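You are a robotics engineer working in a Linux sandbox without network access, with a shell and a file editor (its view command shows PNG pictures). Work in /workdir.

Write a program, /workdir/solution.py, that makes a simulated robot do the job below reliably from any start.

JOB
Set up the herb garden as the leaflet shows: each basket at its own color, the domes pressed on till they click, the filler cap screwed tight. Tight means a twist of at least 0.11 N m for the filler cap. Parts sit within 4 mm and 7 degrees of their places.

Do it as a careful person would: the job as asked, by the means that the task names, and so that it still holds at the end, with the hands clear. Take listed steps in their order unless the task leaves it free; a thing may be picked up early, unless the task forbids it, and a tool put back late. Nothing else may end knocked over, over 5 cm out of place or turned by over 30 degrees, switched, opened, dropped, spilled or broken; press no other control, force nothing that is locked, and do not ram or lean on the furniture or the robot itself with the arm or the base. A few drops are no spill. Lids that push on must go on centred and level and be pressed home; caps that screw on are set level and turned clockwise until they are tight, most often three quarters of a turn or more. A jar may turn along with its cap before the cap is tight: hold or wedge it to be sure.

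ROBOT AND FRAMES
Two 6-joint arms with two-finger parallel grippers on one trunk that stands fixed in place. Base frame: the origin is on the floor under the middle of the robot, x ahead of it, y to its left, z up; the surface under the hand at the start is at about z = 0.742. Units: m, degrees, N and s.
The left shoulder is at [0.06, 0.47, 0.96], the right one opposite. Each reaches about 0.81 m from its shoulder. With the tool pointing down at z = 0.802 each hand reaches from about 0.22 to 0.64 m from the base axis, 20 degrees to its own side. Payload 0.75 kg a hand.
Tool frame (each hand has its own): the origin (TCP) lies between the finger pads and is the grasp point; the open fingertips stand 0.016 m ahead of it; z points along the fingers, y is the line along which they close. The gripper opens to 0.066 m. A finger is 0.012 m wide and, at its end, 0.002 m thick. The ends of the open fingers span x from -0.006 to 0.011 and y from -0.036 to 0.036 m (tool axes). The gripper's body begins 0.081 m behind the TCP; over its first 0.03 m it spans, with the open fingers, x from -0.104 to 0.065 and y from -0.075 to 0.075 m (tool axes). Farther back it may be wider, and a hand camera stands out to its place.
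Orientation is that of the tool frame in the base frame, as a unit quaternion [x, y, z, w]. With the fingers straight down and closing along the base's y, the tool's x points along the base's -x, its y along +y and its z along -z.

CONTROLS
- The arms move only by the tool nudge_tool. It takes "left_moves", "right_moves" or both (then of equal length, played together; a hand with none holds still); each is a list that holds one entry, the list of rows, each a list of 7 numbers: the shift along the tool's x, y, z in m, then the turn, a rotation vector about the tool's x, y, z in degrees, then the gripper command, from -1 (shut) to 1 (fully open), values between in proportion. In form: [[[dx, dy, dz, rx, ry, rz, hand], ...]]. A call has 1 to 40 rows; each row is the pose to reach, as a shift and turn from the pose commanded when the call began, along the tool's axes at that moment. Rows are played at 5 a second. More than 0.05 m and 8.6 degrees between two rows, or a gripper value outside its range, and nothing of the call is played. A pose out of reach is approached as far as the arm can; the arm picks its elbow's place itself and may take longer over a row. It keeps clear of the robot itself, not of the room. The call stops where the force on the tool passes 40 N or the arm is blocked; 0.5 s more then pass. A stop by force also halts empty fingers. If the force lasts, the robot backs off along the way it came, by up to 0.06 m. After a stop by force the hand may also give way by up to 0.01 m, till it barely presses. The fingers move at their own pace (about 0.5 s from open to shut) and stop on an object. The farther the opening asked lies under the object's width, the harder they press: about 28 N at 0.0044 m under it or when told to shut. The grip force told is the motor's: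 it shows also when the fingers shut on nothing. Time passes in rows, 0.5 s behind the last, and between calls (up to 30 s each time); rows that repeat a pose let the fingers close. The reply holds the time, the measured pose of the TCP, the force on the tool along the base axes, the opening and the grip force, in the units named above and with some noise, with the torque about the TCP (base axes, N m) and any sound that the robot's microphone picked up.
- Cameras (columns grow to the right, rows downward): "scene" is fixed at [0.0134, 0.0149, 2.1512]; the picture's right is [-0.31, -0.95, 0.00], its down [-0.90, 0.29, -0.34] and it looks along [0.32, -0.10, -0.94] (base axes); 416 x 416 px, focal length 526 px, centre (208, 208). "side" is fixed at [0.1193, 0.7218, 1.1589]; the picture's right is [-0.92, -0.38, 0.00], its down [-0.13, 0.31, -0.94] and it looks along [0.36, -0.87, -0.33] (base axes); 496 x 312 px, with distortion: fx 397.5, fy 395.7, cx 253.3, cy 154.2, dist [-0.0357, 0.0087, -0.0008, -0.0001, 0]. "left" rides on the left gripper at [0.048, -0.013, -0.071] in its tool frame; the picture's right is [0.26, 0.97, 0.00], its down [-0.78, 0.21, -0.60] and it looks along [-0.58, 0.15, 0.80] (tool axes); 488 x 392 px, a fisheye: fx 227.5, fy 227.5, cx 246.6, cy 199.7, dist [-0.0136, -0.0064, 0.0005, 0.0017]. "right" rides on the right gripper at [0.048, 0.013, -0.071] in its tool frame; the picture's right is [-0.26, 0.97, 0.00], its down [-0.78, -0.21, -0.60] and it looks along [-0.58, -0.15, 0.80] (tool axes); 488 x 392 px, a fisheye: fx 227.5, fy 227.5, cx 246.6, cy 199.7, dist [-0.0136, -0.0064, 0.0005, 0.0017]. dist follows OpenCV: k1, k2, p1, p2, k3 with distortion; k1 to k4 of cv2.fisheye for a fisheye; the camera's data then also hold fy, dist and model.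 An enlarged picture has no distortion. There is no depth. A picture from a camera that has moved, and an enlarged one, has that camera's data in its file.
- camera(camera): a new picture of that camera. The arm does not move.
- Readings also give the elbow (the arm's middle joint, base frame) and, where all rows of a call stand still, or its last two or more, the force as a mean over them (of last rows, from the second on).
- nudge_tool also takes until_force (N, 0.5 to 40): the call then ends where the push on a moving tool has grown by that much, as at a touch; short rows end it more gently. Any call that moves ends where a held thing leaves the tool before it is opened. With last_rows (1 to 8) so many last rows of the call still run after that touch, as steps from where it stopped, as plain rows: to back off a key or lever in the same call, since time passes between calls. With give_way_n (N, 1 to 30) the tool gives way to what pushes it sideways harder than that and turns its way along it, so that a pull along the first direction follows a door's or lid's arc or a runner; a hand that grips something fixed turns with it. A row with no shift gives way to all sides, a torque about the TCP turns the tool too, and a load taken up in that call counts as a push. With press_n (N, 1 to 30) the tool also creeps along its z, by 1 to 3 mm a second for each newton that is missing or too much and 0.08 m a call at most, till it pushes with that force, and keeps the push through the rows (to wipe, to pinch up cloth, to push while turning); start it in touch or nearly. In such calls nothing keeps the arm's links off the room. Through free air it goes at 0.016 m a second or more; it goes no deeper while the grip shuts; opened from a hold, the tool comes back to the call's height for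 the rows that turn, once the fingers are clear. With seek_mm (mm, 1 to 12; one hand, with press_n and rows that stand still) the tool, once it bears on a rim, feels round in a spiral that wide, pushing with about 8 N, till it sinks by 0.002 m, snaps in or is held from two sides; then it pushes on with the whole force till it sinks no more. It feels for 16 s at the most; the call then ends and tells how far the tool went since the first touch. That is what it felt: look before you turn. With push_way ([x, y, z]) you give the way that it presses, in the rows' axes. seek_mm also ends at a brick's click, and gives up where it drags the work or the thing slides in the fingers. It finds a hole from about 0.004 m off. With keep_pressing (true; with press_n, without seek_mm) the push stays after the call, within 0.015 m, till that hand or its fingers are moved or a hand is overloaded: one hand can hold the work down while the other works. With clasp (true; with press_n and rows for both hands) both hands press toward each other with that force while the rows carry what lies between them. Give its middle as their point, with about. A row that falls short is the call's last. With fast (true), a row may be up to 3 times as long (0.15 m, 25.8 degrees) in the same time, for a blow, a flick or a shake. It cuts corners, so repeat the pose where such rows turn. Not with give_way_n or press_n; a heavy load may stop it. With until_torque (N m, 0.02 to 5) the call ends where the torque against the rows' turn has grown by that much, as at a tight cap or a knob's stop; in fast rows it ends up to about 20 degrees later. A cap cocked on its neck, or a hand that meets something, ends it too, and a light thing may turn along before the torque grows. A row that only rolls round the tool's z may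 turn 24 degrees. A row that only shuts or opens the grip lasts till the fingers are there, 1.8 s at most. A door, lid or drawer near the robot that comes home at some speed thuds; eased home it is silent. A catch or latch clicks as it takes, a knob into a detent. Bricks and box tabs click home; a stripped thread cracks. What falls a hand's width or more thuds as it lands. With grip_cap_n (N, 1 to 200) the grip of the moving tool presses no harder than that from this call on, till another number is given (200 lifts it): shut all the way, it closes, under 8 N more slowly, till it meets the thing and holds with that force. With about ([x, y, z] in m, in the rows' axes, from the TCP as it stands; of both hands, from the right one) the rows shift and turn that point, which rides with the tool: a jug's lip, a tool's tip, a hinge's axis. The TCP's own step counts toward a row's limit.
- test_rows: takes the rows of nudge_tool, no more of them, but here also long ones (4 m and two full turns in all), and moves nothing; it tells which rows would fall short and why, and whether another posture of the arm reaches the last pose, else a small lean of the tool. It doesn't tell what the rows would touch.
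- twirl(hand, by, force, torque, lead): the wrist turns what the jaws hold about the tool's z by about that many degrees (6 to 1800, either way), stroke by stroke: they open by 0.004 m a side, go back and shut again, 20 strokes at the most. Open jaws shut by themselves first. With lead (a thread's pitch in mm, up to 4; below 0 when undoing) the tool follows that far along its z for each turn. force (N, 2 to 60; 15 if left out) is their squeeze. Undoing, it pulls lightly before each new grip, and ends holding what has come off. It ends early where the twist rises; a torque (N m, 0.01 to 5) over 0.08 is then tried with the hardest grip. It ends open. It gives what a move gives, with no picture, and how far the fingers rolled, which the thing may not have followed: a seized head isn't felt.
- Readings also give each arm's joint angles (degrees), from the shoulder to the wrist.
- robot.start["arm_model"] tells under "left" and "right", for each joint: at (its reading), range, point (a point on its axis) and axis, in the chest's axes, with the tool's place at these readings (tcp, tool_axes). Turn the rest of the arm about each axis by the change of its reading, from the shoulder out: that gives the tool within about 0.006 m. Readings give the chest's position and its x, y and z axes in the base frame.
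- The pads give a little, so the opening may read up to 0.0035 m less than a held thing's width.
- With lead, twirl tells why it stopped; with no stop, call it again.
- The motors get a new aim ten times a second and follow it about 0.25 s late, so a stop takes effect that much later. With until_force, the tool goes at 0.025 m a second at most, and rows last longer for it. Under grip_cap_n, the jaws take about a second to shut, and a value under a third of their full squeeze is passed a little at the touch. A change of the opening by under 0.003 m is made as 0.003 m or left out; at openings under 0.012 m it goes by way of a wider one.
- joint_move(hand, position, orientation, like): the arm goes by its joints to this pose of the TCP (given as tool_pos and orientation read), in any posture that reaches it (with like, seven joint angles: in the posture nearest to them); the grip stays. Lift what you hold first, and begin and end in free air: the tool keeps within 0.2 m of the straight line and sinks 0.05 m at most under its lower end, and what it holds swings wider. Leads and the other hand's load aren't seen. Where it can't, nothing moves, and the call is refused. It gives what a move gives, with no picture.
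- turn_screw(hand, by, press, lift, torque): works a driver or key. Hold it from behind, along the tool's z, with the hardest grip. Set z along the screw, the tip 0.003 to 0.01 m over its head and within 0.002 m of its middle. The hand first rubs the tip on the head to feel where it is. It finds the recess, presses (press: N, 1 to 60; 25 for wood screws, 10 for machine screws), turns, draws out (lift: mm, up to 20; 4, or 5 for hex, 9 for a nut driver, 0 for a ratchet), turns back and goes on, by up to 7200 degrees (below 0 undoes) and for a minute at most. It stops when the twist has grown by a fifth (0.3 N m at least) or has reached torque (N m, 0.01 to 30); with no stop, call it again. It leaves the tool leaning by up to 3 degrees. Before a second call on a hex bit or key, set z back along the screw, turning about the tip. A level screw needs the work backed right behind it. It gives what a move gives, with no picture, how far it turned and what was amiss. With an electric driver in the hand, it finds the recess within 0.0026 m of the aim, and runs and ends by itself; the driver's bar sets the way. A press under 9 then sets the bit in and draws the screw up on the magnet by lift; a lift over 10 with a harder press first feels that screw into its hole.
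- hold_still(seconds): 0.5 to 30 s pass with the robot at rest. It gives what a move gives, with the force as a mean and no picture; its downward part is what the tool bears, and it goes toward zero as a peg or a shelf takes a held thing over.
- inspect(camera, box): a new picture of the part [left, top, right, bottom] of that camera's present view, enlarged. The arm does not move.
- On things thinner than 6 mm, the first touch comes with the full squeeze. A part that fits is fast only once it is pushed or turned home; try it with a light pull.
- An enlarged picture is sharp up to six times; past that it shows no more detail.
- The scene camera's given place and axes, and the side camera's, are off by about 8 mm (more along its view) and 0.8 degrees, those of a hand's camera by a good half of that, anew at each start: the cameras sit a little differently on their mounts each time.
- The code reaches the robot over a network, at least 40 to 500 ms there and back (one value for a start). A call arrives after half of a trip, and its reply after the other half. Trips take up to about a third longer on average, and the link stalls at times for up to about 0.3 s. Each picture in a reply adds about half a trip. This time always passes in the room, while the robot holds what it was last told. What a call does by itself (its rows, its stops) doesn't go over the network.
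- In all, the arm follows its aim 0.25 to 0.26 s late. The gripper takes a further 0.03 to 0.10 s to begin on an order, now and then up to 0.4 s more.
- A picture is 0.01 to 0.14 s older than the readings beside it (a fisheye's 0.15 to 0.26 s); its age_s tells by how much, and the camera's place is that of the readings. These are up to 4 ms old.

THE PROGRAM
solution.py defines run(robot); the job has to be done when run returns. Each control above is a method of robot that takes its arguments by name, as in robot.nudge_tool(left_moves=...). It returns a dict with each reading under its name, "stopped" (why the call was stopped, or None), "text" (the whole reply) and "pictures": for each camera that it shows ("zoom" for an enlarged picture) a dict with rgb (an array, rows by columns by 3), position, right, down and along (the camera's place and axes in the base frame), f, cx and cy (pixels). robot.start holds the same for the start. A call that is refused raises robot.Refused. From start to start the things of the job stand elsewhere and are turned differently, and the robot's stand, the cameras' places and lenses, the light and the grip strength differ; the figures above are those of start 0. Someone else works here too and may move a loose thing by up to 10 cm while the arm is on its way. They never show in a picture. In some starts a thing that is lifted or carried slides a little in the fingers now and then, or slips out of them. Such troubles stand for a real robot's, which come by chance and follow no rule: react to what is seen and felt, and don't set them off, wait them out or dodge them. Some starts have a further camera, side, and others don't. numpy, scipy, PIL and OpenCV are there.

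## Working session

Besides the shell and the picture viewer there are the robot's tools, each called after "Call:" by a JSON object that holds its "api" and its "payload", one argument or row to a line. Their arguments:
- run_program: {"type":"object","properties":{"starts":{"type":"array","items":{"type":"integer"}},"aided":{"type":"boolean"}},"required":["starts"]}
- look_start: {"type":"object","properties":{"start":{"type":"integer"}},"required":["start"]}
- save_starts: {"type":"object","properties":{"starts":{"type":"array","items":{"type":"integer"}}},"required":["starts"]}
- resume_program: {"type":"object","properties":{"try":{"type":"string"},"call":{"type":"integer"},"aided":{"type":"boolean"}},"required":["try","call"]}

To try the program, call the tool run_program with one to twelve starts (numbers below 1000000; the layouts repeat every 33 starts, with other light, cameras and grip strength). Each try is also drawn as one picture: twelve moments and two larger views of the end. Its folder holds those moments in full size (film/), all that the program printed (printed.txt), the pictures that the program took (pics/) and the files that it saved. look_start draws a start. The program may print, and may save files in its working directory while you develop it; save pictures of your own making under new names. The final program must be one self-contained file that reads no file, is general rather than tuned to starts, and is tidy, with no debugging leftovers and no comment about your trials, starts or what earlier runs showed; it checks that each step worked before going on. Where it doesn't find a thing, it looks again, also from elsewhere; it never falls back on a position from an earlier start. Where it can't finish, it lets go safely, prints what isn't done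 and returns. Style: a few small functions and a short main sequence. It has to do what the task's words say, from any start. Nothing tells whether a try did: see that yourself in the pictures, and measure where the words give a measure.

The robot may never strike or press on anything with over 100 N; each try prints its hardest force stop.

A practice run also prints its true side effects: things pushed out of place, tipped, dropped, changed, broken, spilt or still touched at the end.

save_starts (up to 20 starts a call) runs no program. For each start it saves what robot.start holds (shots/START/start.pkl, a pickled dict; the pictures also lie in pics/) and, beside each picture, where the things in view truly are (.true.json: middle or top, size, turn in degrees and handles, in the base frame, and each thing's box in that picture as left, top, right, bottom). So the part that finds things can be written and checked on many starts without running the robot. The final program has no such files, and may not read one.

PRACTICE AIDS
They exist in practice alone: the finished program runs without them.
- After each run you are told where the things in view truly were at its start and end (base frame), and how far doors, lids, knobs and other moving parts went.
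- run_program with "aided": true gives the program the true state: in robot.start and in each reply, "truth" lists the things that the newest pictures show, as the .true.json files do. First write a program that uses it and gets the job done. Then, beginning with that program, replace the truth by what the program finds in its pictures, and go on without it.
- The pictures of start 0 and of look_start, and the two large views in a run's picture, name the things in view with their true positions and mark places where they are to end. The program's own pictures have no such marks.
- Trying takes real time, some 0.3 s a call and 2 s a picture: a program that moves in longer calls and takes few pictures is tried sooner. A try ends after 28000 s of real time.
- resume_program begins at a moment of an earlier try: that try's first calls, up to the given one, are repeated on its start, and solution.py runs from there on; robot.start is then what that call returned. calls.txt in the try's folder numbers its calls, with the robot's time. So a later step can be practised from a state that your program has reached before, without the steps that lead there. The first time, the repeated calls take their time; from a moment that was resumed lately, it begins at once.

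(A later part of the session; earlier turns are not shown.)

Call:
{"api": "run_program", "payload": {
  "starts": [102,70,71,72,73,74,75,76,77,78,80,81]
}}

```text
start 102: the program ran to its end; ended at 1229 s after 729 calls; force stops 0; side effects: none; picture: runs/034_start102/film.png
truly, at the start (base frame, m): herb garden tank middle [0.464, 0.065, 0.775], turned 94.0 degrees; garden pump middle [0.438, -0.15, 0.765], turned -60.0 degrees; herb garden deck middle [0.274, 0.277, 0.757], turned -79.0 degrees; green pod basket middle [0.4, -0.224, 0.767], turned -53.0 degrees; peat sponge middle [0.352, 0.047, 0.77], turned -79.0 degrees; yellow pod basket middle [0.271, 0.072, 0.767], turned 74.0 degrees; peat sponge middle [0.607, 0.038, 0.77], turned 114.0 degrees; blue pod basket middle [0.417, -0.297, 0.767], turned 174.0 degrees; peat sponge middle [0.338, -0.02, 0.77], turned 6.0 degrees; purple pod basket middle [0.366, -0.068, 0.767], turned -86.0 degrees; peat sponge middle [0.318, -0.185, 0.77], turned 7.0 degrees; orange pod basket middle [0.302, -0.116, 0.767], turned -82.0 degrees; peat sponge middle [0.459, -0.348, 0.77], turned -80.0 degrees; lamp post middle [0.345, -0.358, 0.75], turned -84.0 degrees; grow lamp middle [0.654, -0.247, 0.757], turned -56.0 degrees; filler cap middle [0.481, -0.27, 0.75], turned -167.0 degrees
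truly, at the end (base frame, m): herb garden tank middle [0.463, 0.066, 0.775], turned 95.0 degrees; garden pump middle [0.458, -0.004, 0.771], turned -85.0 degrees; herb garden deck middle [0.476, 0.068, 0.817], turned 95.0 degrees; green pod basket middle [0.498, -0.044, 0.802], turned -79.0 degrees; peat sponge middle [0.479, 0.182, 0.808], turned -90.0 degrees; yellow pod basket middle [0.492, 0.013, 0.802], turned 149.0 degrees; peat sponge middle [0.483, 0.125, 0.808], turned 84.0 degrees; blue pod basket middle [0.487, 0.069, 0.802], turned -111.0 degrees; peat sponge middle [0.488, 0.069, 0.808], turned 5.0 degrees; purple pod basket middle [0.483, 0.125, 0.802], turned -71.0 degrees; peat sponge middle [0.491, 0.013, 0.808], turned -110.0 degrees; orange pod basket middle [0.478, 0.183, 0.802], turned -14.0 degrees; peat sponge middle [0.498, -0.045, 0.808], turned -106.0 degrees; lamp post middle [0.41, 0.062, 0.852], turned 95.0 degrees; grow lamp middle [0.457, 0.066, 0.919], turned 95.0 degrees; filler cap middle [0.435, 0.165, 0.821], turned 167.0 degrees

start 70: the program ran to its end; ended at 1221 s after 742 calls; force stops 0; side effects: none; picture: runs/034_start70/film.png
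truly, at the start (base frame, m): herb garden tank middle [0.465, -0.113, 0.77], turned -95.0 degrees; garden pump middle [0.245, -0.527, 0.76], turned -135.0 degrees; herb garden deck middle [0.32, 0.15, 0.752], turned -92.0 degrees; green pod basket middle [0.381, -0.32, 0.762], turned -117.0 degrees; peat sponge middle [0.306, -0.307, 0.765], turned 56.0 degrees; yellow pod basket middle [0.338, -0.096, 0.762], turned -90.0 degrees; peat sponge middle [0.305, -0.149, 0.765], turned -128.0 degrees; blue pod basket middle [0.284, -0.391, 0.762], turned 109.0 degrees; peat sponge middle [0.595, -0.096, 0.765], turned -30.0 degrees; purple pod basket middle [0.249, -0.208, 0.762], turned -106.0 degrees; peat sponge middle [0.594, -0.247, 0.765], turned 72.0 degrees; orange pod basket middle [0.246, -0.043, 0.762], turned -96.0 degrees; peat sponge middle [0.255, -0.108, 0.765], turned -63.0 degrees; lamp post middle [0.308, -0.466, 0.745], turned -95.0 degrees; grow lamp middle [0.531, -0.403, 0.752], turned -86.0 degrees; filler cap middle [0.402, -0.395, 0.745], turned -76.0 degrees
truly, at the end (base frame, m): herb garden tank middle [0.463, -0.112, 0.77], turned -95.0 degrees; garden pump middle [0.481, -0.043, 0.766], turned 85.0 degrees; herb garden deck middle [0.452, -0.11, 0.812], turned -95.0 degrees; green pod basket middle [0.449, 0.006, 0.797], turned 73.0 degrees; peat sponge middle [0.431, -0.222, 0.803], turned 48.0 degrees; yellow pod basket middle [0.446, -0.051, 0.797], turned -84.0 degrees; peat sponge middle [0.44, -0.108, 0.803], turned -127.0 degrees; blue pod basket middle [0.441, -0.108, 0.797], turned 140.0 degrees; peat sponge middle [0.448, 0.005, 0.803], turned -23.0 degrees; purple pod basket middle [0.437, -0.165, 0.797], turned -96.0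 degrees; peat sponge middle [0.436, -0.166, 0.803], turned 97.0 degrees; orange pod basket middle [0.431, -0.222, 0.797], turned -89.0 degrees; peat sponge middle [0.447, -0.052, 0.803], turned -94.0 degrees; lamp post middle [0.517, -0.116, 0.847], turned 85.0 degrees; grow lamp middle [0.469, -0.113, 0.914], turned -95.0 degrees; filler cap middle [0.477, -0.212, 0.816], turned -66.0 degrees
green basket: it is not where it was

start 71: the program ran to its end; ended at 1565 s after 769 calls; force stops 0; side effects: none; picture: runs/034_start71/film.png
truly, at the start (base frame, m): herb garden tank middle [0.426, -0.122, 0.767], turned -92.0 degrees; garden pump middle [0.364, -0.345, 0.757], turned -100.0 degrees; herb garden deck middle [0.285, 0.146, 0.75], turned -96.0 degrees; green pod basket middle [0.227, -0.33, 0.759], turned 122.0 degrees; peat sponge middle [0.536, -0.012, 0.762], turned 74.0 degrees; yellow pod basket middle [0.247, -0.061, 0.759], turned -58.0 degrees; peat sponge middle [0.311, -0.185, 0.762], turned -117.0 degrees; blue pod basket middle [0.248, -0.446, 0.759], turned -86.0 degrees; peat sponge middle [0.309, -0.307, 0.762], turned -175.0 degrees; purple pod basket middle [0.294, -0.242, 0.759], turned -3.0 degrees; peat sponge middle [0.223, -0.26, 0.762], turned 167.0 degrees; orange pod basket middle [0.228, -0.152, 0.759], turned 21.0 degrees; peat sponge middle [0.451, -0.337, 0.762], turned 107.0 degrees; lamp post middle [0.249, -0.514, 0.742], turned -85.0 degrees; grow lamp middle [0.598, -0.447, 0.75], turned -128.0 degrees; filler cap middle [0.405, -0.409, 0.743], turned -150.0 degrees
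truly, at the end (base frame, m): herb garden tank middle [0.427, -0.122, 0.767], turned -92.0 degrees; garden pump middle [0.44, -0.053, 0.763], turned 88.0 degrees; herb garden deck middle [0.415, -0.121, 0.81], turned -92.0 degrees; green pod basket middle [0.406, -0.007, 0.794], turned -38.0 degrees; peat sponge middle [0.406, -0.008, 0.8], turned 58.0 degrees; yellow pod basket middle [0.404, -0.064, 0.794], turned -47.0 degrees; peat sponge middle [0.405, -0.064, 0.8], turned -73.0 degrees; blue pod basket middle [0.402, -0.12, 0.794], turned -37.0 degrees; peat sponge middle [0.403, -0.176, 0.8], turned -176.0 degrees; purple pod basket middle [0.403, -0.176, 0.794], turned -4.0 degrees; peat sponge middle [0.402, -0.119, 0.8], turned -130.0 degrees; orange pod basket middle [0.401, -0.234, 0.794], turned 54.0 degrees; peat sponge middle [0.401, -0.235, 0.8], turned 125.0 degrees; lamp post middle [0.48, -0.124, 0.844], turned 88.0 degrees; grow lamp middle [0.432, -0.123, 0.911], turned -92.0 degrees; filler cap middle [0.445, -0.222, 0.814], turned -122.0 degrees
post: something is in the way
post: something is in the way
lamp: stopped in row 6 (right hand): the held thing left the tool; the commanded pose is now the measured one
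lamp: stopped in row 7 (right hand): the held thing left the tool; the commanded pose is now the measured one

start 72: the program ran to its end; ended at 1248 s after 668 calls; force stops 0; side effects: none; picture: runs/034_start72/film.png
truly, at the start (base frame, m): herb garden tank middle [0.43, -0.127, 0.777], turned -94.0 degrees; garden pump middle [0.23, -0.294, 0.767], turned 71.0 degrees; herb garden deck middle [0.279, 0.166, 0.759], turned -90.0 degrees; green pod basket middle [0.306, -0.277, 0.769], turned -8.0 degrees; peat sponge middle [0.398, -0.311, 0.772], turned 133.0 degrees; yellow pod basket middle [0.319, -0.046, 0.769], turned -88.0 degrees; peat sponge middle [0.576, -0.053, 0.772], turned 175.0 degrees; blue pod basket middle [0.283, -0.396, 0.769], turned -58.0 degrees; peat sponge middle [0.525, -0.187, 0.772], turned -92.0 degrees; purple pod basket middle [0.321, -0.107, 0.769], turned 84.0 degrees; peat sponge middle [0.548, -0.243, 0.772], turned -109.0 degrees; orange pod basket middle [0.229, -0.136, 0.769], turned -143.0 degrees; peat sponge middle [0.439, -0.399, 0.772], turned -177.0 degrees; lamp post middle [0.332, -0.527, 0.752], turned -101.0 degrees; grow lamp middle [0.609, -0.478, 0.759], turned 163.0 degrees; filler cap middle [0.356, -0.378, 0.752], turned 63.0 degrees
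truly, at the end (base frame, m): herb garden tank middle [0.428, -0.127, 0.777], turned -95.0 degrees; garden pump middle [0.444, -0.058, 0.773], turned -95.0 degrees; herb garden deck middle [0.416, -0.125, 0.819], turned -95.0 degrees; green pod basket middle [0.415, -0.012, 0.804], turned 56.0 degrees; peat sponge middle [0.4, -0.181, 0.81], turned 119.0 degrees; yellow pod basket middle [0.409, -0.067, 0.804], turned -48.0 degrees; peat sponge middle [0.415, -0.012, 0.81], turned -150.0 degrees; blue pod basket middle [0.405, -0.124, 0.804], turned -38.0 degrees; peat sponge middle [0.409, -0.067, 0.81], turned -82.0 degrees; purple pod basket middle [0.4, -0.18, 0.804], turned 130.0 degrees; peat sponge middle [0.406, -0.124, 0.81], turned -82.0 degrees; orange pod basket middle [0.396, -0.237, 0.804], turned -100.0 degrees; peat sponge middle [0.395, -0.238, 0.81], turned -163.0 degrees; lamp post middle [0.481, -0.131, 0.854], turned 85.0 degrees; grow lamp middle [0.433, -0.126, 0.921], turned -95.0 degrees; filler cap middle [0.441, -0.228, 0.823], turned 73.0 degrees

start 73: the program ran to its end; ended at 1108 s after 656 calls; force stops 0; side effects: none; picture: runs/034_start73/film.png
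truly, at the start (base frame, m): herb garden tank middle [0.441, -0.017, 0.78], turned -93.0 degrees; garden pump middle [0.56, -0.007, 0.77], turned 132.0 degrees; herb garden deck middle [0.28, 0.246, 0.762], turned -87.0 degrees; green pod basket middle [0.352, -0.26, 0.772], turned 11.0 degrees; peat sponge middle [0.276, -0.269, 0.775], turned 172.0 degrees; yellow pod basket middle [0.3, 0.019, 0.772], turned -117.0 degrees; peat sponge middle [0.356, -0.317, 0.775], turned 90.0 degrees; blue pod basket middle [0.24, -0.195, 0.772], turned 88.0 degrees; peat sponge middle [0.609, 0.072, 0.775], turned -126.0 degrees; purple pod basket middle [0.319, -0.104, 0.772], turned -4.0 degrees; peat sponge middle [0.251, -0.122, 0.775], turned -75.0 degrees; orange pod basket middle [0.244, -0.057, 0.772], turned -88.0 degrees; peat sponge middle [0.245, -0.367, 0.775], turned 30.0 degrees; lamp post middle [0.37, -0.363, 0.755], turned -87.0 degrees; grow lamp middle [0.622, -0.283, 0.762], turned -80.0 degrees; filler cap middle [0.456, -0.286, 0.755], turned -107.0 degrees
truly, at the end (base frame, m): herb garden tank middle [0.439, -0.018, 0.78], turned -93.0 degrees; garden pump middle [0.456, 0.052, 0.776], turned 86.0 degrees; herb garden deck middle [0.428, -0.016, 0.822], turned -93.0 degrees; green pod basket middle [0.423, 0.099, 0.807], turned -96.0 degrees; peat sponge middle [0.415, -0.017, 0.813], turned 97.0 degrees; yellow pod basket middle [0.42, 0.042, 0.807], turned -106.0 degrees; peat sponge middle [0.414, -0.072, 0.813], turned 114.0 degrees; blue pod basket middle [0.415, -0.016, 0.807], turned -3.0 degrees; peat sponge middle [0.424, 0.1, 0.813], turned 178.0 degrees; purple pod basket middle [0.414, -0.072, 0.807], turned 51.0 degrees; peat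 sponge middle [0.42, 0.041, 0.813], turned -43.0 degrees; orange pod basket middle [0.411, -0.128, 0.807], turned -58.0 degrees; peat sponge middle [0.411, -0.127, 0.813], turned 75.0 degrees; lamp post middle [0.493, -0.021, 0.857], turned 87.0 degrees; grow lamp middle [0.445, -0.017, 0.924], turned -93.0 degrees; filler cap middle [0.455, -0.118, 0.826], turned -80.0 degrees

start 74: the program ran to its end; ended at 1282 s after 753 calls; force stops 0; side effects: none; picture: runs/034_start74/film.png
truly, at the start (base frame, m): herb garden tank middle [0.545, 0.011, 0.772], turned 76.0 degrees; garden pump middle [0.303, -0.404, 0.762], turned 30.0 degrees; herb garden deck middle [0.382, 0.367, 0.754], turned -88.0 degrees; green pod basket middle [0.38, -0.074, 0.764], turned 165.0 degrees; peat sponge middle [0.707, 0.249, 0.767], turned -79.0 degrees; yellow pod basket middle [0.311, 0.071, 0.764], turned -83.0 degrees; peat sponge middle [0.411, -0.133, 0.767], turned 44.0 degrees; blue pod basket middle [0.354, -0.208, 0.764], turned -141.0 degrees; peat sponge middle [0.385, 0.073, 0.767], turned 147.0 degrees; purple pod basket middle [0.306, -0.105, 0.764], turned 24.0 degrees; peat sponge middle [0.372, 0.135, 0.767], turned -100.0 degrees; orange pod basket middle [0.284, -0.015, 0.764], turned -89.0 degrees; peat sponge middle [0.465, -0.383, 0.767], turned -174.0 degrees; lamp post middle [0.344, -0.343, 0.747], turned -97.0 degrees; grow lamp middle [0.581, -0.306, 0.754], turned -97.0 degrees; filler cap middle [0.485, -0.22, 0.747], turned -178.0 degrees
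truly, at the end (base frame, m): herb garden tank middle [0.545, 0.011, 0.772], turned 76.0 degrees; garden pump middle [0.518, -0.053, 0.768], turned -104.0 degrees; herb garden deck middle [0.558, 0.008, 0.814], turned 76.0 degrees; green pod basket middle [0.541, -0.106, 0.799], turned 135.0 degrees; peat sponge middle [0.597, 0.117, 0.805], turned -105.0 degrees; yellow pod basket middle [0.557, -0.05, 0.799], turned -107.0 degrees; peat sponge middle [0.557, -0.05, 0.805], turned -25.0 degrees; blue pod basket middle [0.569, 0.006, 0.799], turned 9.0 degrees; peat sponge middle [0.57, 0.006, 0.805], turned 74.0 degrees; purple pod basket middle [0.583, 0.06, 0.799], turned 67.0 degrees; peat sponge middle [0.584, 0.06, 0.805], turned 143.0 degrees; orange pod basket middle [0.597, 0.117, 0.799], turned -30.0 degrees; peat sponge middle [0.541, -0.106, 0.805], turned 171.0 degrees; lamp post middle [0.493, 0.024, 0.849], turned -104.0 degrees; grow lamp middle [0.54, 0.013, 0.916], turned 76.0 degrees; filler cap middle [0.55, 0.113, 0.818], turned -131.0 degrees
pump: it is not where it was
sponge: it does not show in its place

start 75: the program ran to its end; ended at 1962 s after 1053 calls; force stops 0; side effects: none; picture: runs/034_start75/film.png
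truly, at the start (base frame, m): herb garden tank middle [0.492, -0.246, 0.776], turned -100.0 degrees; garden pump middle [0.635, -0.301, 0.766], turned 8.0 degrees; herb garden deck middle [0.365, 0.052, 0.759], turned -102.0 degrees; green pod basket middle [0.33, -0.404, 0.768], turned -109.0 degrees; peat sponge middle [0.556, -0.015, 0.771], turned -40.0 degrees; yellow pod basket middle [0.348, -0.181, 0.768], turned -6.0 degrees; peat sponge middle [0.606, -0.193, 0.771], turned 68.0 degrees; blue pod basket middle [0.344, -0.482, 0.768], turned -1.0 degrees; peat sponge middle [0.47, -0.427, 0.771], turned 83.0 degrees; purple pod basket middle [0.375, -0.256, 0.768], turned -81.0 degrees; peat sponge middle [0.63, -0.376, 0.771], turned -72.0 degrees; orange pod basket middle [0.282, -0.288, 0.768], turned -158.0 degrees; peat sponge middle [0.339, -0.343, 0.771], turned -98.0 degrees; lamp post middle [0.304, -0.626, 0.751], turned -79.0 degrees; grow lamp middle [0.558, -0.603, 0.759], turned 150.0 degrees; filler cap middle [0.413, -0.501, 0.752], turned -91.0 degrees
truly, at the end (base frame, m): herb garden tank middle [0.491, -0.246, 0.776], turned -101.0 degrees; garden pump middle [0.515, -0.18, 0.772], turned -101.0 degrees; herb garden deck middle [0.481, -0.243, 0.819], turned -101.0 degrees; green pod basket middle [0.491, -0.129, 0.803], turned -63.0 degrees; peat sponge middle [0.491, -0.13, 0.809], turned -14.0 degrees; yellow pod basket middle [0.479, -0.185, 0.803], turned -13.0 degrees; peat sponge middle [0.479, -0.186, 0.809], turned 91.0 degrees; blue pod basket middle [0.47, -0.24, 0.803], turned 36.0 degrees; peat sponge middle [0.448, -0.353, 0.809], turned 28.0 degrees; purple pod basket middle [0.457, -0.297, 0.803], turned -66.0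 degrees; peat sponge middle [0.457, -0.296, 0.809], turned -78.0 degrees; orange pod basket middle [0.447, -0.352, 0.803], turned 175.0 degrees; peat sponge middle [0.469, -0.241, 0.809], turned -107.0 degrees; lamp post middle [0.304, -0.626, 0.751], turned -79.0 degrees; grow lamp middle [0.558, -0.603, 0.759], turned 150.0 degrees; filler cap middle [0.495, -0.348, 0.823], turned -73.0 degrees
post: no grip reaches both the part and its place
post: no camera shows the post
post: no grip reaches both the part and its place
post: no camera shows the post
post: no grip reaches both the part and its place
post: no camera shows the post
post: no camera shows the post
post: no camera shows the post
post: no camera shows the post
Stopped, as the post could not be fitted. Not done: lamp, post

start 76: the program ran to its end; ended at 1300 s after 705 calls; force stops 0; side effects: none; picture: runs/034_start76/film.png
truly, at the start (base frame, m): herb garden tank middle [0.414, -0.152, 0.782], turned -102.0 degrees; garden pump middle [0.364, -0.498, 0.772], turned 177.0 degrees; herb garden deck middle [0.3, 0.152, 0.764], turned -100.0 degrees; green pod basket middle [0.216, -0.297, 0.774], turned 35.0 degrees; peat sponge middle [0.556, -0.149, 0.777], turned 78.0 degrees; yellow pod basket middle [0.302, -0.11, 0.774], turned -59.0 degrees; peat sponge middle [0.306, -0.179, 0.777], turned 85.0 degrees; blue pod basket middle [0.269, -0.401, 0.774], turned -122.0 degrees; peat sponge middle [0.54, -0.373, 0.777], turned 99.0 degrees; purple pod basket middle [0.198, -0.218, 0.774], turned 81.0 degrees; peat sponge middle [0.274, -0.329, 0.777], turned 134.0 degrees; orange pod basket middle [0.216, -0.159, 0.774], turned -103.0 degrees; peat sponge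 middle [0.503, -0.251, 0.777], turned 60.0 degrees; lamp post middle [0.227, -0.497, 0.757], turned -125.0 degrees; grow lamp middle [0.563, -0.523, 0.764], turned 143.0 degrees; filler cap middle [0.341, -0.393, 0.757], turned 65.0 degrees
truly, at the end (base frame, m): herb garden tank middle [0.414, -0.153, 0.782], turned -103.0 degrees; garden pump middle [0.439, -0.087, 0.778], turned 77.0 degrees; herb garden deck middle [0.403, -0.149, 0.824], turned -103.0 degrees; green pod basket middle [0.417, -0.036, 0.809], turned -161.0 degrees; peat sponge middle [0.417, -0.035, 0.815], turned 89.0 degrees; yellow pod basket middle [0.404, -0.091, 0.809], turned -13.0 degrees; peat sponge middle [0.404, -0.091, 0.815], turned 149.0 degrees; blue pod basket middle [0.392, -0.146, 0.809], turned -107.0 degrees; peat sponge middle [0.368, -0.257, 0.815], turned 164.0 degrees; purple pod basket middle [0.378, -0.202, 0.809], turned 132.0 degrees; peat sponge middle [0.378, -0.203, 0.815], turned 155.0 degrees; orange pod basket middle [0.368, -0.257, 0.809], turned -67.0 degrees; peat sponge middle [0.392, -0.146, 0.815], turned 74.0 degrees; lamp post middle [0.466, -0.163, 0.859], turned -103.0 degrees; grow lamp middle [0.42, -0.152, 0.926], turned -103.0 degrees; filler cap middle [0.414, -0.254, 0.828], turned 36.0 degrees
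filler cap: it does not show in its place
yellow basket: it is not between the fingers

start 77: the program ran to its end; ended at 1647 s after 952 calls; force stops 0; side effects: none; picture: runs/034_start77/film.png
truly, at the start (base frame, m): herb garden tank middle [0.548, 0.122, 0.763], turned -79.0 degrees; garden pump middle [0.388, -0.085, 0.753], turned -74.0 degrees; herb garden deck middle [0.276, 0.302, 0.746], turned -86.0 degrees; green pod basket middle [0.387, -0.25, 0.755], turned -78.0 degrees; peat sponge middle [0.445, -0.097, 0.758], turned -144.0 degrees; yellow pod basket middle [0.299, 0.083, 0.755], turned -139.0 degrees; peat sponge middle [0.379, 0.066, 0.758], turned -106.0 degrees; blue pod basket middle [0.387, -0.16, 0.755], turned -96.0 degrees; peat sponge middle [0.525, -0.068, 0.758], turned 164.0 degrees; purple pod basket middle [0.311, -0.116, 0.755], turned -116.0 degrees; peat sponge middle [0.584, -0.079, 0.758], turned 146.0 degrees; orange pod basket middle [0.31, 0.016, 0.755], turned -76.0 degrees; peat sponge middle [0.33, -0.191, 0.758], turned 131.0 degrees; lamp post middle [0.383, -0.36, 0.738], turned -57.0 degrees; grow lamp middle [0.647, -0.284, 0.746], turned 162.0 degrees; filler cap middle [0.499, -0.154, 0.739], turned 95.0 degrees
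truly, at the end (base frame, m): herb garden tank middle [0.538, 0.117, 0.763], turned -76.0 degrees; garden pump middle [0.532, 0.187, 0.759], turned 104.0 degrees; herb garden deck middle [0.527, 0.114, 0.806], turned -76.0 degrees; green pod basket middle [0.488, 0.222, 0.79], turned -20.0 degrees; peat sponge middle [0.528, 0.057, 0.796], turned -113.0 degrees; yellow pod basket middle [0.503, 0.166, 0.79], turned -111.0 degrees; peat sponge middle [0.489, 0.222, 0.796], turned -81.0 degrees; blue pod basket middle [0.516, 0.11, 0.79], turned -66.0 degrees; peat sponge middle [0.503, 0.166, 0.796], turned 176.0 degrees; purple pod basket middle [0.529, 0.057, 0.79], turned -100.0 degrees; peat sponge middle [0.515, 0.11, 0.796], turned -178.0 degrees; orange pod basket middle [0.541, 0.001, 0.79], turned -106.0 degrees; peat sponge middle [0.541, 0.002, 0.796], turned -30.0 degrees; lamp post middle [0.59, 0.13, 0.84], turned -76.0 degrees; grow lamp middle [0.543, 0.119, 0.908], turned -76.0 degrees; filler cap middle [0.583, 0.024, 0.81], turned -176.0 degrees

start 78: the program ran to its end; ended at 1235 s after 676 calls; force stops 0; side effects: none; picture: runs/034_start78/film.png
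truly, at the start (base frame, m): herb garden tank middle [0.447, -0.126, 0.776], turned -94.0 degrees; garden pump middle [0.333, -0.06, 0.766], turned -167.0 degrees; herb garden deck middle [0.301, 0.149, 0.758], turned -96.0 degrees; green pod basket middle [0.311, -0.308, 0.768], turned -93.0 degrees; peat sponge middle [0.537, 0.065, 0.771], turned 61.0 degrees; yellow pod basket middle [0.27, -0.07, 0.768], turned -6.0 degrees; peat sponge middle [0.575, -0.022, 0.771], turned -15.0 degrees; blue pod basket middle [0.229, -0.379, 0.768], turned -87.0 degrees; peat sponge middle [0.346, -0.37, 0.771], turned 45.0 degrees; purple pod basket middle [0.288, -0.213, 0.768], turned 133.0 degrees; peat sponge middle [0.609, -0.217, 0.771], turned -61.0 degrees; orange pod basket middle [0.247, -0.135, 0.768], turned 80.0 degrees; peat sponge middle [0.245, -0.278, 0.771], turned -69.0 degrees; lamp post middle [0.315, -0.459, 0.751], turned -86.0 degrees; grow lamp middle [0.556, -0.467, 0.758], turned -95.0 degrees; filler cap middle [0.43, -0.334, 0.751], turned 93.0 degrees
truly, at the end (base frame, m): herb garden tank middle [0.446, -0.126, 0.776], turned -93.0 degrees; garden pump middle [0.461, -0.056, 0.772], turned -93.0 degrees; herb garden deck middle [0.435, -0.124, 0.818], turned -93.0 degrees; green pod basket middle [0.43, -0.01, 0.803], turned 15.0 degrees; peat sponge middle [0.43, -0.01, 0.809], turned 65.0 degrees; yellow pod basket middle [0.427, -0.066, 0.803], turned -26.0 degrees; peat sponge middle [0.427, -0.066, 0.809], turned 29.0 degrees; blue pod basket middle [0.423, -0.122, 0.803], turned -44.0 degrees; peat sponge middle [0.417, -0.236, 0.809], turned 65.0 degrees; purple pod basket middle [0.421, -0.18, 0.803], turned 127.0 degrees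; peat sponge middle [0.423, -0.122, 0.809], turned -31.0 degrees; orange pod basket middle [0.417, -0.236, 0.803], turned 96.0 degrees; peat sponge middle [0.42, -0.181, 0.809], turned -66.0 degrees; lamp post middle [0.499, -0.128, 0.853], turned 87.0 degrees; grow lamp middle [0.452, -0.125, 0.92], turned -93.0 degrees; filler cap middle [0.462, -0.225, 0.822], turned 60.0 degrees

start 80: the program ran to its end; ended at 1194 s after 705 calls; force stops 0; side effects: none; picture: runs/034_start80/film.png
truly, at the start (base frame, m): herb garden tank middle [0.445, -0.124, 0.777], turned 78.0 degrees; garden pump middle [0.264, -0.569, 0.767], turned 163.0 degrees; herb garden deck middle [0.304, 0.131, 0.759], turned 88.0 degrees; green pod basket middle [0.275, -0.336, 0.769], turned 109.0 degrees; peat sponge middle [0.321, -0.151, 0.772], turned 90.0 degrees; yellow pod basket middle [0.249, -0.082, 0.769], turned 16.0 degrees; peat sponge middle [0.275, -0.196, 0.772], turned -155.0 degrees; blue pod basket middle [0.344, -0.421, 0.769], turned 178.0 degrees; peat sponge middle [0.418, -0.353, 0.772], turned 11.0 degrees; purple pod basket middle [0.211, -0.263, 0.769], turned -101.0 degrees; peat sponge middle [0.213, -0.334, 0.772], turned -123.0 degrees; orange pod basket middle [0.2, -0.15, 0.769], turned -120.0 degrees; peat sponge middle [0.466, -0.345, 0.772], turned -28.0 degrees; lamp post middle [0.288, -0.479, 0.752], turned -93.0 degrees; grow lamp middle [0.56, -0.532, 0.759], turned -122.0 degrees; filler cap middle [0.43, -0.417, 0.752], turned 22.0 degrees
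truly, at the end (base frame, m): herb garden tank middle [0.449, -0.125, 0.777], turned 77.0 degrees; garden pump middle [0.422, -0.189, 0.773], turned -103.0 degrees; herb garden deck middle [0.463, -0.127, 0.819], turned 77.0 degrees; green pod basket middle [0.45, -0.24, 0.804], turned 110.0 degrees; peat sponge middle [0.5, -0.019, 0.81], turned -114.0 degrees; yellow pod basket middle [0.461, -0.186, 0.804], turned 16.0 degrees; peat sponge middle [0.488, -0.075, 0.81], turned 145.0 degrees; blue pod basket middle [0.475, -0.129, 0.804], turned -164.0 degrees; peat sponge middle [0.45, -0.241, 0.81], turned 43.0 degrees; purple pod basket middle [0.488, -0.075, 0.804], turned 95.0 degrees; peat sponge middle [0.474, -0.13, 0.81], turned -68.0 degrees; orange pod basket middle [0.5, -0.02, 0.804], turned 92.0 degrees; peat sponge middle [0.46, -0.186, 0.81], turned 3.0 degrees; lamp post middle [0.397, -0.112, 0.854], turned -103.0 degrees; grow lamp middle [0.444, -0.123, 0.921], turned 77.0 degrees; filler cap middle [0.454, -0.022, 0.823], turned -7.0 degrees
sponge: it does not show in its place

start 81: the program ran to its end; ended at 1412 s after 733 calls; force stops 0; side effects: none; picture: runs/034_start81/film.png
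truly, at the start (base frame, m): herb garden tank middle [0.489, 0.073, 0.767], turned -77.0 degrees; garden pump middle [0.472, -0.149, 0.757], turned 99.0 degrees; herb garden deck middle [0.265, 0.295, 0.75], turned -79.0 degrees; green pod basket middle [0.327, -0.168, 0.759], turned -127.0 degrees; peat sponge middle [0.367, 0.096, 0.762], turned -35.0 degrees; yellow pod basket middle [0.367, 0.013, 0.759], turned 177.0 degrees; peat sponge middle [0.529, 0.265, 0.762], turned -66.0 degrees; blue pod basket middle [0.43, -0.232, 0.759], turned -152.0 degrees; peat sponge middle [0.417, -0.093, 0.762], turned 150.0 degrees; purple pod basket middle [0.319, -0.091, 0.759], turned -80.0 degrees; peat sponge middle [0.633, -0.006, 0.762], turned -118.0 degrees; orange pod basket middle [0.298, 0.071, 0.759], turned -108.0 degrees; peat sponge middle [0.489, -0.367, 0.762], turned 167.0 degrees; lamp post middle [0.425, -0.332, 0.742], turned -78.0 degrees; grow lamp middle [0.628, -0.201, 0.75], turned -82.0 degrees; filler cap middle [0.515, -0.214, 0.743], turned 49.0 degrees
truly, at the end (base frame, m): herb garden tank middle [0.485, 0.072, 0.767], turned -77.0 degrees; garden pump middle [0.48, 0.143, 0.763], turned -77.0 degrees; herb garden deck middle [0.474, 0.068, 0.81], turned -77.0 degrees; green pod basket middle [0.437, 0.177, 0.794], turned 174.0 degrees; peat sponge middle [0.448, 0.122, 0.8], turned -72.0 degrees; yellow pod basket middle [0.449, 0.122, 0.794], turned -163.0 degrees; peat sponge middle [0.437, 0.177, 0.8], turned -112.0 degrees; blue pod basket middle [0.462, 0.066, 0.794], turned 40.0 degrees; peat sponge middle [0.461, 0.066, 0.8], turned 115.0 degrees; purple pod basket middle [0.475, 0.011, 0.794], turned -73.0 degrees; peat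 sponge middle [0.475, 0.01, 0.8], turned 49.0 degrees; orange pod basket middle [0.487, -0.045, 0.794], turned -127.0 degrees; peat sponge middle [0.488, -0.045, 0.8], turned -1.0 degrees; lamp post middle [0.536, 0.085, 0.845], turned -77.0 degrees; grow lamp middle [0.49, 0.074, 0.912], turned -77.0 degrees; filler cap middle [0.528, -0.022, 0.814], turned -57.0 degrees
```

```bash
cd /workdir; ls runs | tail -15; wc -l src/*.py
```

```text
029_start68
029_start69
033_start63
034_start102
034_start70
034_start71
034_start72
034_start73
034_start74
034_start75
034_start76
034_start77
034_start78
034_start80
034_start81
   57 src/a_kin.py
  146 src/b_shape.py
  102 src/c_view.py
  114 src/d_fit.py
   84 src/dev.py
  206 src/e_parts.py
   55 src/f_chain.py
  178 src/g_belief.py
  121 src/h_map.py
  155 src/i_arm.py
  164 src/j_bench.py
  144 src/k_plan.py
  130 src/l_look.py
  247 src/m_handle.py
   85 src/n_finish.py
   82 src/y_main.py
 2070 total
```

```bash
cd /workdir; ls runs/034_start75; grep -n -i "post" runs/034_start75/dev.txt | cut -c1-220 | head -60; cat runs/034_start75/printed.txt | cut -c1-200 | tail -20
```

```text
calls.txt
dev.txt
film
film.png
fits.pkl
found.pkl
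log.pkl
obs.pkl
pics
printed.txt
solution.py
states.pkl
9:  14   15 p8    fit scene post 0.56 38 m -0.19 [12.5  8.7  8.6 -0.3 -1.7  0.4]
1418: 578 1076 p212 STEP post
1426: 594 1097 p224    fit right post 0.27 82 m -0.02 [ 0.1 -0.3 -2.8  1.7  1.4 -0.5]
1437: 596 1101 p225    fit right post 0.35 84 m 0.36 [-1.2 -0.1  0.6 -4.  -1.3  1. ]
1450: 598 1104 p226    fit right post 0.53 88 m 0.53 [-1.3  0.1 -1.9 -3.9 -0.9  1.9]
1491: 653 1224 p252 TROUBLE no camera shows the post
1495: 667 1232 p263    fit scene post 0.70 98 m 0.56 [-7.1  0.2  0.9  0.   0.1  0. ]
1496: 667 1232 p263 FOUND post table [0.9  0.42 0.75] [ 0.  1. -0.]
1503: 680 1251 p275    fit right post 0.29 85 m -0.01 [ 0.3 -0.3 -1.2 -0.3  0.9  0.2]
1514: 682 1255 p276    fit right post 0.39 85 m 0.35 [-0.6  0.3 -0.4 -1.3 -2.3 -0.8]
1527: 684 1259 p277    fit right post 0.45 85 m 0.48 [ 0.8  0.4  1.4 -3.6  2.4  0.3]
1568: 739 1376 p303 TROUBLE no camera shows the post
1572: 753 1383 p314    fit scene post 0.59 143 m 0.67 [-8.3 -1.  -2.8  0.1 -1.  -0. ]
1573: 753 1383 p314 FOUND post table [0.93 0.35 0.75] [0. 1. 0.]
1580: 766 1402 p326    fit right post 0.27 82 m -0.08 [ 0.1  0.3 -4.8 -1.5  2.   0.1]
1591: 768 1406 p327    fit right post 0.47 82 m 0.50 [ 0.2  0.2 -1.2 -4.3 -0.1  1. ]
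1604: 770 1411 p328    fit right post 0.47 91 m 0.56 [ 0.5 -0.4  1.1 -0.3  1.1  1.1]
1645: 825 1530 p354 TROUBLE no camera shows the post
1652: 841 1549 p366    fit right post 0.30 93 m 0.22 [ 1.9  0.9 -6.7  1.9 -5.2  0.7]
1663: 843 1553 p367    fit right post 0.36 83 m 0.43 [-2.  -0.7 -0.  -4.  -1.3  1.3]
1676: 845 1557 p368    fit right post 0.58 85 m 0.72 [-0.3 -0.   1.3 -0.5  0.1  0.7]
1717: 900 1673 p394 TROUBLE no camera shows the post
1724: 916 1692 p406    fit right post 0.28 82 m 0.10 [-0.2 -0.6 -4.5  0.9  1.8 -0.9]
1735: 918 1696 p407    fit right post 0.42 83 m 0.44 [-1.2 -0.9 -0.3 -2.8 -1.3 -1.8]
1748: 920 1699 p408    fit right post 0.60 85 m 0.74 [ 0.1  0.9  0.8 -1.2  1.  -1.1]
1789: 975 1814 p434 TROUBLE no camera shows the post
1796: 991 1833 p446    fit right post 0.27 82 m -0.06 [ 0.2  0.4 -3.5 -1.7  1.5  1.2]
1807: 993 1837 p447    fit right post 0.35 101 m 0.27 [-1.3 -0.2  0.6 -4.7 -0.1 -3.2]
1820: 995 1841 p448    fit right post 0.54 85 m 0.57 [ 0.4  0.3  0.7 -4.5  0.9 -0.3]
1861:1050 1954 p474 TROUBLE no camera shows the post
1862:1050 1954 p474 TROUBLE the post could not be fitted
post: no grip reaches both the part and its place
post: no camera shows the post
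post: no grip reaches both the part and its place
post: no camera shows the post
post: no grip reaches both the part and its place
post: no camera shows the post
post: no camera shows the post
post: no camera shows the post
post: no camera shows the post
Stopped, as the post could not be fitted. Not done: lamp, post
```

```bash
cd /workdir; sed -n 1,40p runs/034_start75/dev.txt | cut -c1-200; sed -n 1415,1495p runs/034_start75/dev.txt | cut -c1-170 | grep -v "go \|travel" | head -60
```

```text
   0    0 p0    fit left - 0.99 132 m 1.87 [ 0.9 -0.  -0.7 -0.2  0.1 -0.1]
   0    0 p0    fit right - 1.00 132 m 1.93 [ 3.7 -1.4 -3.2 -0.1 -0.1 -0.1]
   5   11 p0    travel left [0.21 0.58 1.08] miss [ 0.3  0.6 -0.9] q [ 36. -33. 116.   0.  96.   2.]
   6   15 p0    travel right [ 0.21 -0.58  1.08] miss [-0.3  0.6 -1.1] q [-36. -33. 116.   0.  97.  -2.]
  14   15 p8    fit scene leaflet 0.98 71 m 1.74 [-7.3  7.4  3.2 -0.2  0.7 -2.9]
  14   15 p8    fit scene tank 0.96 207 m 2.04 [ 1.9 -1.  -6.8 -0.4  0.2 -2.7]
  14   15 p8    fit scene deck 0.93 332 m 2.13 [ 7.4  1.6  6.4 -0.1 -0.1  3.1]
  14   15 p8    fit scene lamp 0.94 285 m 1.93 [-6.5  1.8 -9.   0.2  0.1 -0.1]
  14   15 p8    fit scene post 0.56 38 m -0.19 [12.5  8.7  8.6 -0.3 -1.7  0.4]
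  14   15 p8    fit scene blue basket 0.98 110 m 1.38 [ 4.5 -6.8 -5.7 -0.3 -0.1  0. ]
  14   15 p8    fit scene green basket 1.00 108 m 1.39 [ 5.2 -6.8 -5.5 -0.3 -0.1  0. ]
  14   15 p8    fit scene orange basket 0.95 111 m 1.33 [ 3.8 -7.3 -0.5 -0.4 -0.1  0. ]
  14   15 p8    fit scene purple basket 0.86 114 m 1.16 [ 4.5 -6.1 -0.2 -0.2 -0.2  0. ]
  14   15 p8    fit scene yellow basket 0.95 116 m 1.25 [ 3.1 -6.7  1.7 -0.3 -0.2  0. ]
  14   15 p8    fit scene filler cap 0.83 65 m 0.88 [  5.8  -6.7 -11.6  -0.3  -0.1   0. ]
  14   15 p8    fit scene pump 0.96 94 m 1.18 [-2.5  7.9  0.8  0.2  0.1  1. ]
  14   15 p8    fit scene sponge 1.00 75 m 1.36 [ 3.1 -6.7 -2.8 -0.1  0.  -0.1]
  14   15 p8    fit scene sponge 1.00 76 m 1.32 [ 5.1 -8.1 -6.4 -0.1 -0.1 -0.2]
  14   15 p8    fit scene sponge 0.98 76 m 1.33 [ 4.6 -5.7 -3.6 -0.1 -0.  -0.1]
  14   15 p8    fit scene sponge 1.00 76 m 1.33 [ 6.2 -6.8  0.3 -0.  -0.1 -0.2]
  14   15 p8    fit scene sponge 0.98 76 m 1.33 [ 8.1 -4.5 -7.3  0.  -0.  -0.3]
  14   15 p8    fit scene dome 0.93 102 m 0.96 [ 5.9 -4.5 -7.6 -0.2 -0.1 -0. ]
  14   15 p8    fit scene dome 0.87 103 m 0.55 [ -1.  -13.7  13.2  -0.5  -0.1  -0. ]
  14   15 p8    fit scene dome 0.87 102 m 0.69 [ 3.5 -9.2  2.5 -0.4 -0.  -0.1]
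  14   15 p8    fit scene dome 0.85 102 m 0.60 [  1.7 -11.2   9.2  -0.4  -0.1   0. ]
  14   15 p8    fit scene dome 0.85 104 m 0.64 [ 5.3 -8.   2.9 -0.4 -0.3  0.1]
  15   30 p8    travel left [0.32 0.02 0.98] miss [-1.22  0.95 -0.58] q [-60.  33.  56.  -0.  91.   0.]
  16   30 p9    fit left tank 0.73 1859 m 2.19 [-10.8  27.7   0.3   2.    2.1   2.2]
  16   30 p9    fit left deck 0.83 320 m 1.92 [ 1.5 -1.5  0.1 -0.1  0.1  0.3]
  16   30 p9    fit left yellow basket 0.67 115 m 0.83 [ 0.4 -0.1  0.4 -0.   0.1  0.1]
  16   30 p9    fit left dome 0.83 48 m 0.26 [ 0.6  0.3  0.3 -0.  -0.1 -0. ]
  16   30 p9    fit left dome 0.77 102 m 0.40 [ 0.5 -0.7  0.9 -0.  -0.2 -0.1]
  17   36 p9    travel left [0.34 0.32 0.94] miss [-0.47  0.2  -0.21] q [-29.  -2. 116.   3.  66.  -3.]
  18   36 p10    fit left deck 0.69 191 m 1.34 [-0.6  6.   0.4  0.   0.   0.1]
  18   36 p10    fit left dome 1.00 101 m 0.85 [ 7.1 -1.5 -0.1 -0.1  0.1  0.5]
  19   40 p10    travel left [0.39 0.31 0.9 ] miss [ 0.51 -0.03 -0.19] q [-20.  13. 106. -11.  69. -59.]
  20   40 p11    fit left deck 0.80 73 m 1.33 [ 0.2  0.2  0.2 -0.1 -0.   0. ]
  20   40 p11    fit left dome 0.95 28 m 0.37 [ 0.1  0.4  0.2  0.  -0.   0. ]
  20   40 p11    fit left dome 0.90 26 m 0.24 [-0.3 -0.1 -0.7  0.1  0.1  0. ]
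  20   40 p11    fit left dome 0.95 24 m 0.33 [ 0.2  0.7 -0.1  0.   0.   0. ]
 578 1076 p212    fit right dome 0.98 103 m 1.34 [ 0.2 -0.3 -1.5 -0.   0.4 -0. ]
 578 1076 p212    fit right dome 1.00 66 m 1.15 [ 0.1  0.1  0.1 -0.  -0.1 -0. ]
 578 1076 p212 PLACED dome [-0.1 -0.4 -0.2 -0.   0.5  0.2]
 578 1076 p212 STEP post
 578 1076 p212 TROUBLE no grip reaches both the part and its place
 583 1085 p214    fit scene tank 1.00 112 m 1.58 [ 0.1 -0.5 -0.6 -0.2  0.  -0.2]
 583 1085 p214    fit scene deck 0.93 228 m 1.95 [ 0.   0.1  0.8 -0.   0.   0.1]
 594 1097 p224    fit right tank 1.00 26 m 0.97 [ 0.2 -0.8 -0.3 -0.   0.  -0. ]
 594 1097 p224    fit right deck 0.96 111 m 1.77 [-0.4  0.8  0.3 -0.  -0.1  0. ]
 594 1097 p224    fit right post 0.27 82 m -0.02 [ 0.1 -0.3 -2.8  1.7  1.4 -0.5]
 594 1097 p224    fit right blue basket 0.57 27 m 0.33 [ 0.   0.5 -0.2 -0.1  0.   0. ]
 594 1097 p224    fit right purple basket 0.87 11 m 0.21 [-0.1 -0.1  0.   0.  -0.  -0. ]
 594 1097 p224    fit right yellow basket 0.83 15 m 0.45 [-0.   0.2 -0.  -0.   0.  -0. ]
 594 1097 p224    fit right filler cap 1.00 14 m 0.68 [-0.2  0.3  0.2 -0.  -0.   0. ]
 594 1097 p224    fit right dome 0.96 102 m 1.16 [ 0.1  0.3 -0.   0.   0.  -0. ]
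 594 1097 p224    fit right dome 0.98 69 m 1.09 [-0.   0.2  0.  -0.1  0.   0. ]
 594 1097 p224    fit right dome 0.96 51 m 0.82 [ 0.1 -0.  -0.1  0.   0.   0. ]
 596 1101 p225    fit right tank 0.88 28 m 0.81 [ 1.1 -0.1 -0.3 -0.1  0.1 -0.1]
 596 1101 p225    fit right deck 0.99 104 m 1.83 [-0.5  0.5  0.4 -0.1 -0.   0.1]
 596 1101 p225    fit right post 0.35 84 m 0.36 [-1.2 -0.1  0.6 -4.  -1.3  1. ]
 596 1101 p225    fit right blue basket 0.58 23 m 0.26 [ 0.   0.6  0.1 -0.1 -0.   0. ]
 596 1101 p225    fit right green basket 0.72 17 m 0.40 [-0.1  0.1  0.1 -0.  -0.  -0. ]
 596 1101 p225    fit right yellow basket 0.97 29 m 1.00 [-0.1 -0.   0.1  0.  -0.  -0. ]
 596 1101 p225    fit right filler cap 0.99 63 m 1.23 [-0.4  0.7 -0.1 -0.1  0.   0.1]
 596 1101 p225    fit right dome 1.00 101 m 1.35 [-0.  0.  0.  0.  0. -0.]
 596 1101 p225    fit right dome 0.96 87 m 0.81 [ 0.  -0.  -0.1 -0.   0.   0. ]
 596 1101 p225    fit right dome 1.00 36 m 0.88 [ 0.2 -0.2 -0.  -0.1 -0.2 -0. ]
 596 1101 p225    fit right dome 1.00 54 m 1.21 [-0.1 -0.2 -0.1  0.  -0.  -0. ]
 596 1101 p225    fit right dome 0.99 103 m 1.20 [-0.   0.1  0.   0.   0.  -0. ]
 598 1104 p226    fit right tank 0.85 24 m 0.73 [ 0.9  0.4  0.2  0.   0.  -0.2]
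 598 1104 p226    fit right deck 0.95 70 m 1.73 [-0.7  0.  -0.3 -0.   0.2  0.2]
 598 1104 p226    fit right post 0.53 88 m 0.53 [-1.3  0.1 -1.9 -3.9 -0.9  1.9]
 598 1104 p226    fit right blue basket 1.00 21 m 0.65 [-0.5  0.2  0.  -0.1 -0.1 -0. ]
 598 1104 p226    fit right green basket 0.94 15 m 0.48 [-0.5 -0.4  0.4  0.  -0.1  0. ]
 598 1104 p226    fit right orange basket 0.78 30 m 0.79 [-0.2 -0.3 -0.3  0.1 -0.1 -0. ]
 598 1104 p226    fit right purple basket 0.91 35 m 0.90 [-0.4 -0.4 -0.2  0.1 -0.1 -0. ]
 598 1104 p226    fit right yellow basket 0.87 11 m 0.30 [-0.1 -0.   0.   0.  -0.   0. ]
 598 1104 p226    fit right filler cap 0.95 58 m 1.06 [-0.1  0.4  0.1 -0.  -0.   0. ]
 598 1104 p226    fit right dome 0.99 95 m 1.43 [-0.   0.1 -0.1  0.1  0.  -0. ]
 598 1104 p226    fit right dome 1.00 44 m 0.86 [-0.3 -0.2  0.2  0.  -0.   0. ]
 598 1104 p226    fit right dome 0.97 100 m 1.21 [ 0.   0.1 -0.2 -0.   0.1  0. ]
 598 1104 p226    fit right dome 1.00 102 m 1.38 [-0.1  0.  -0.1  0.  -0.  -0. ]
 598 1104 p226    fit right dome 0.99 77 m 1.29 [-0.1 -0.   0.   0.  -0.  -0. ]
 653 1224 p252 TROUBLE no camera shows the post
 658 1232 p254    fit scene tank 1.00 113 m 1.58 [ 0.  -0.5 -0.6 -0.2  0.  -0.2]
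 658 1232 p254    fit scene deck 0.94 228 m 1.95 [ 0.1 -0.   0.7 -0.   0.   0.1]
 667 1232 p263    fit scene post 0.70 98 m 0.56 [-7.1  0.2  0.9  0.   0.1  0. ]
```

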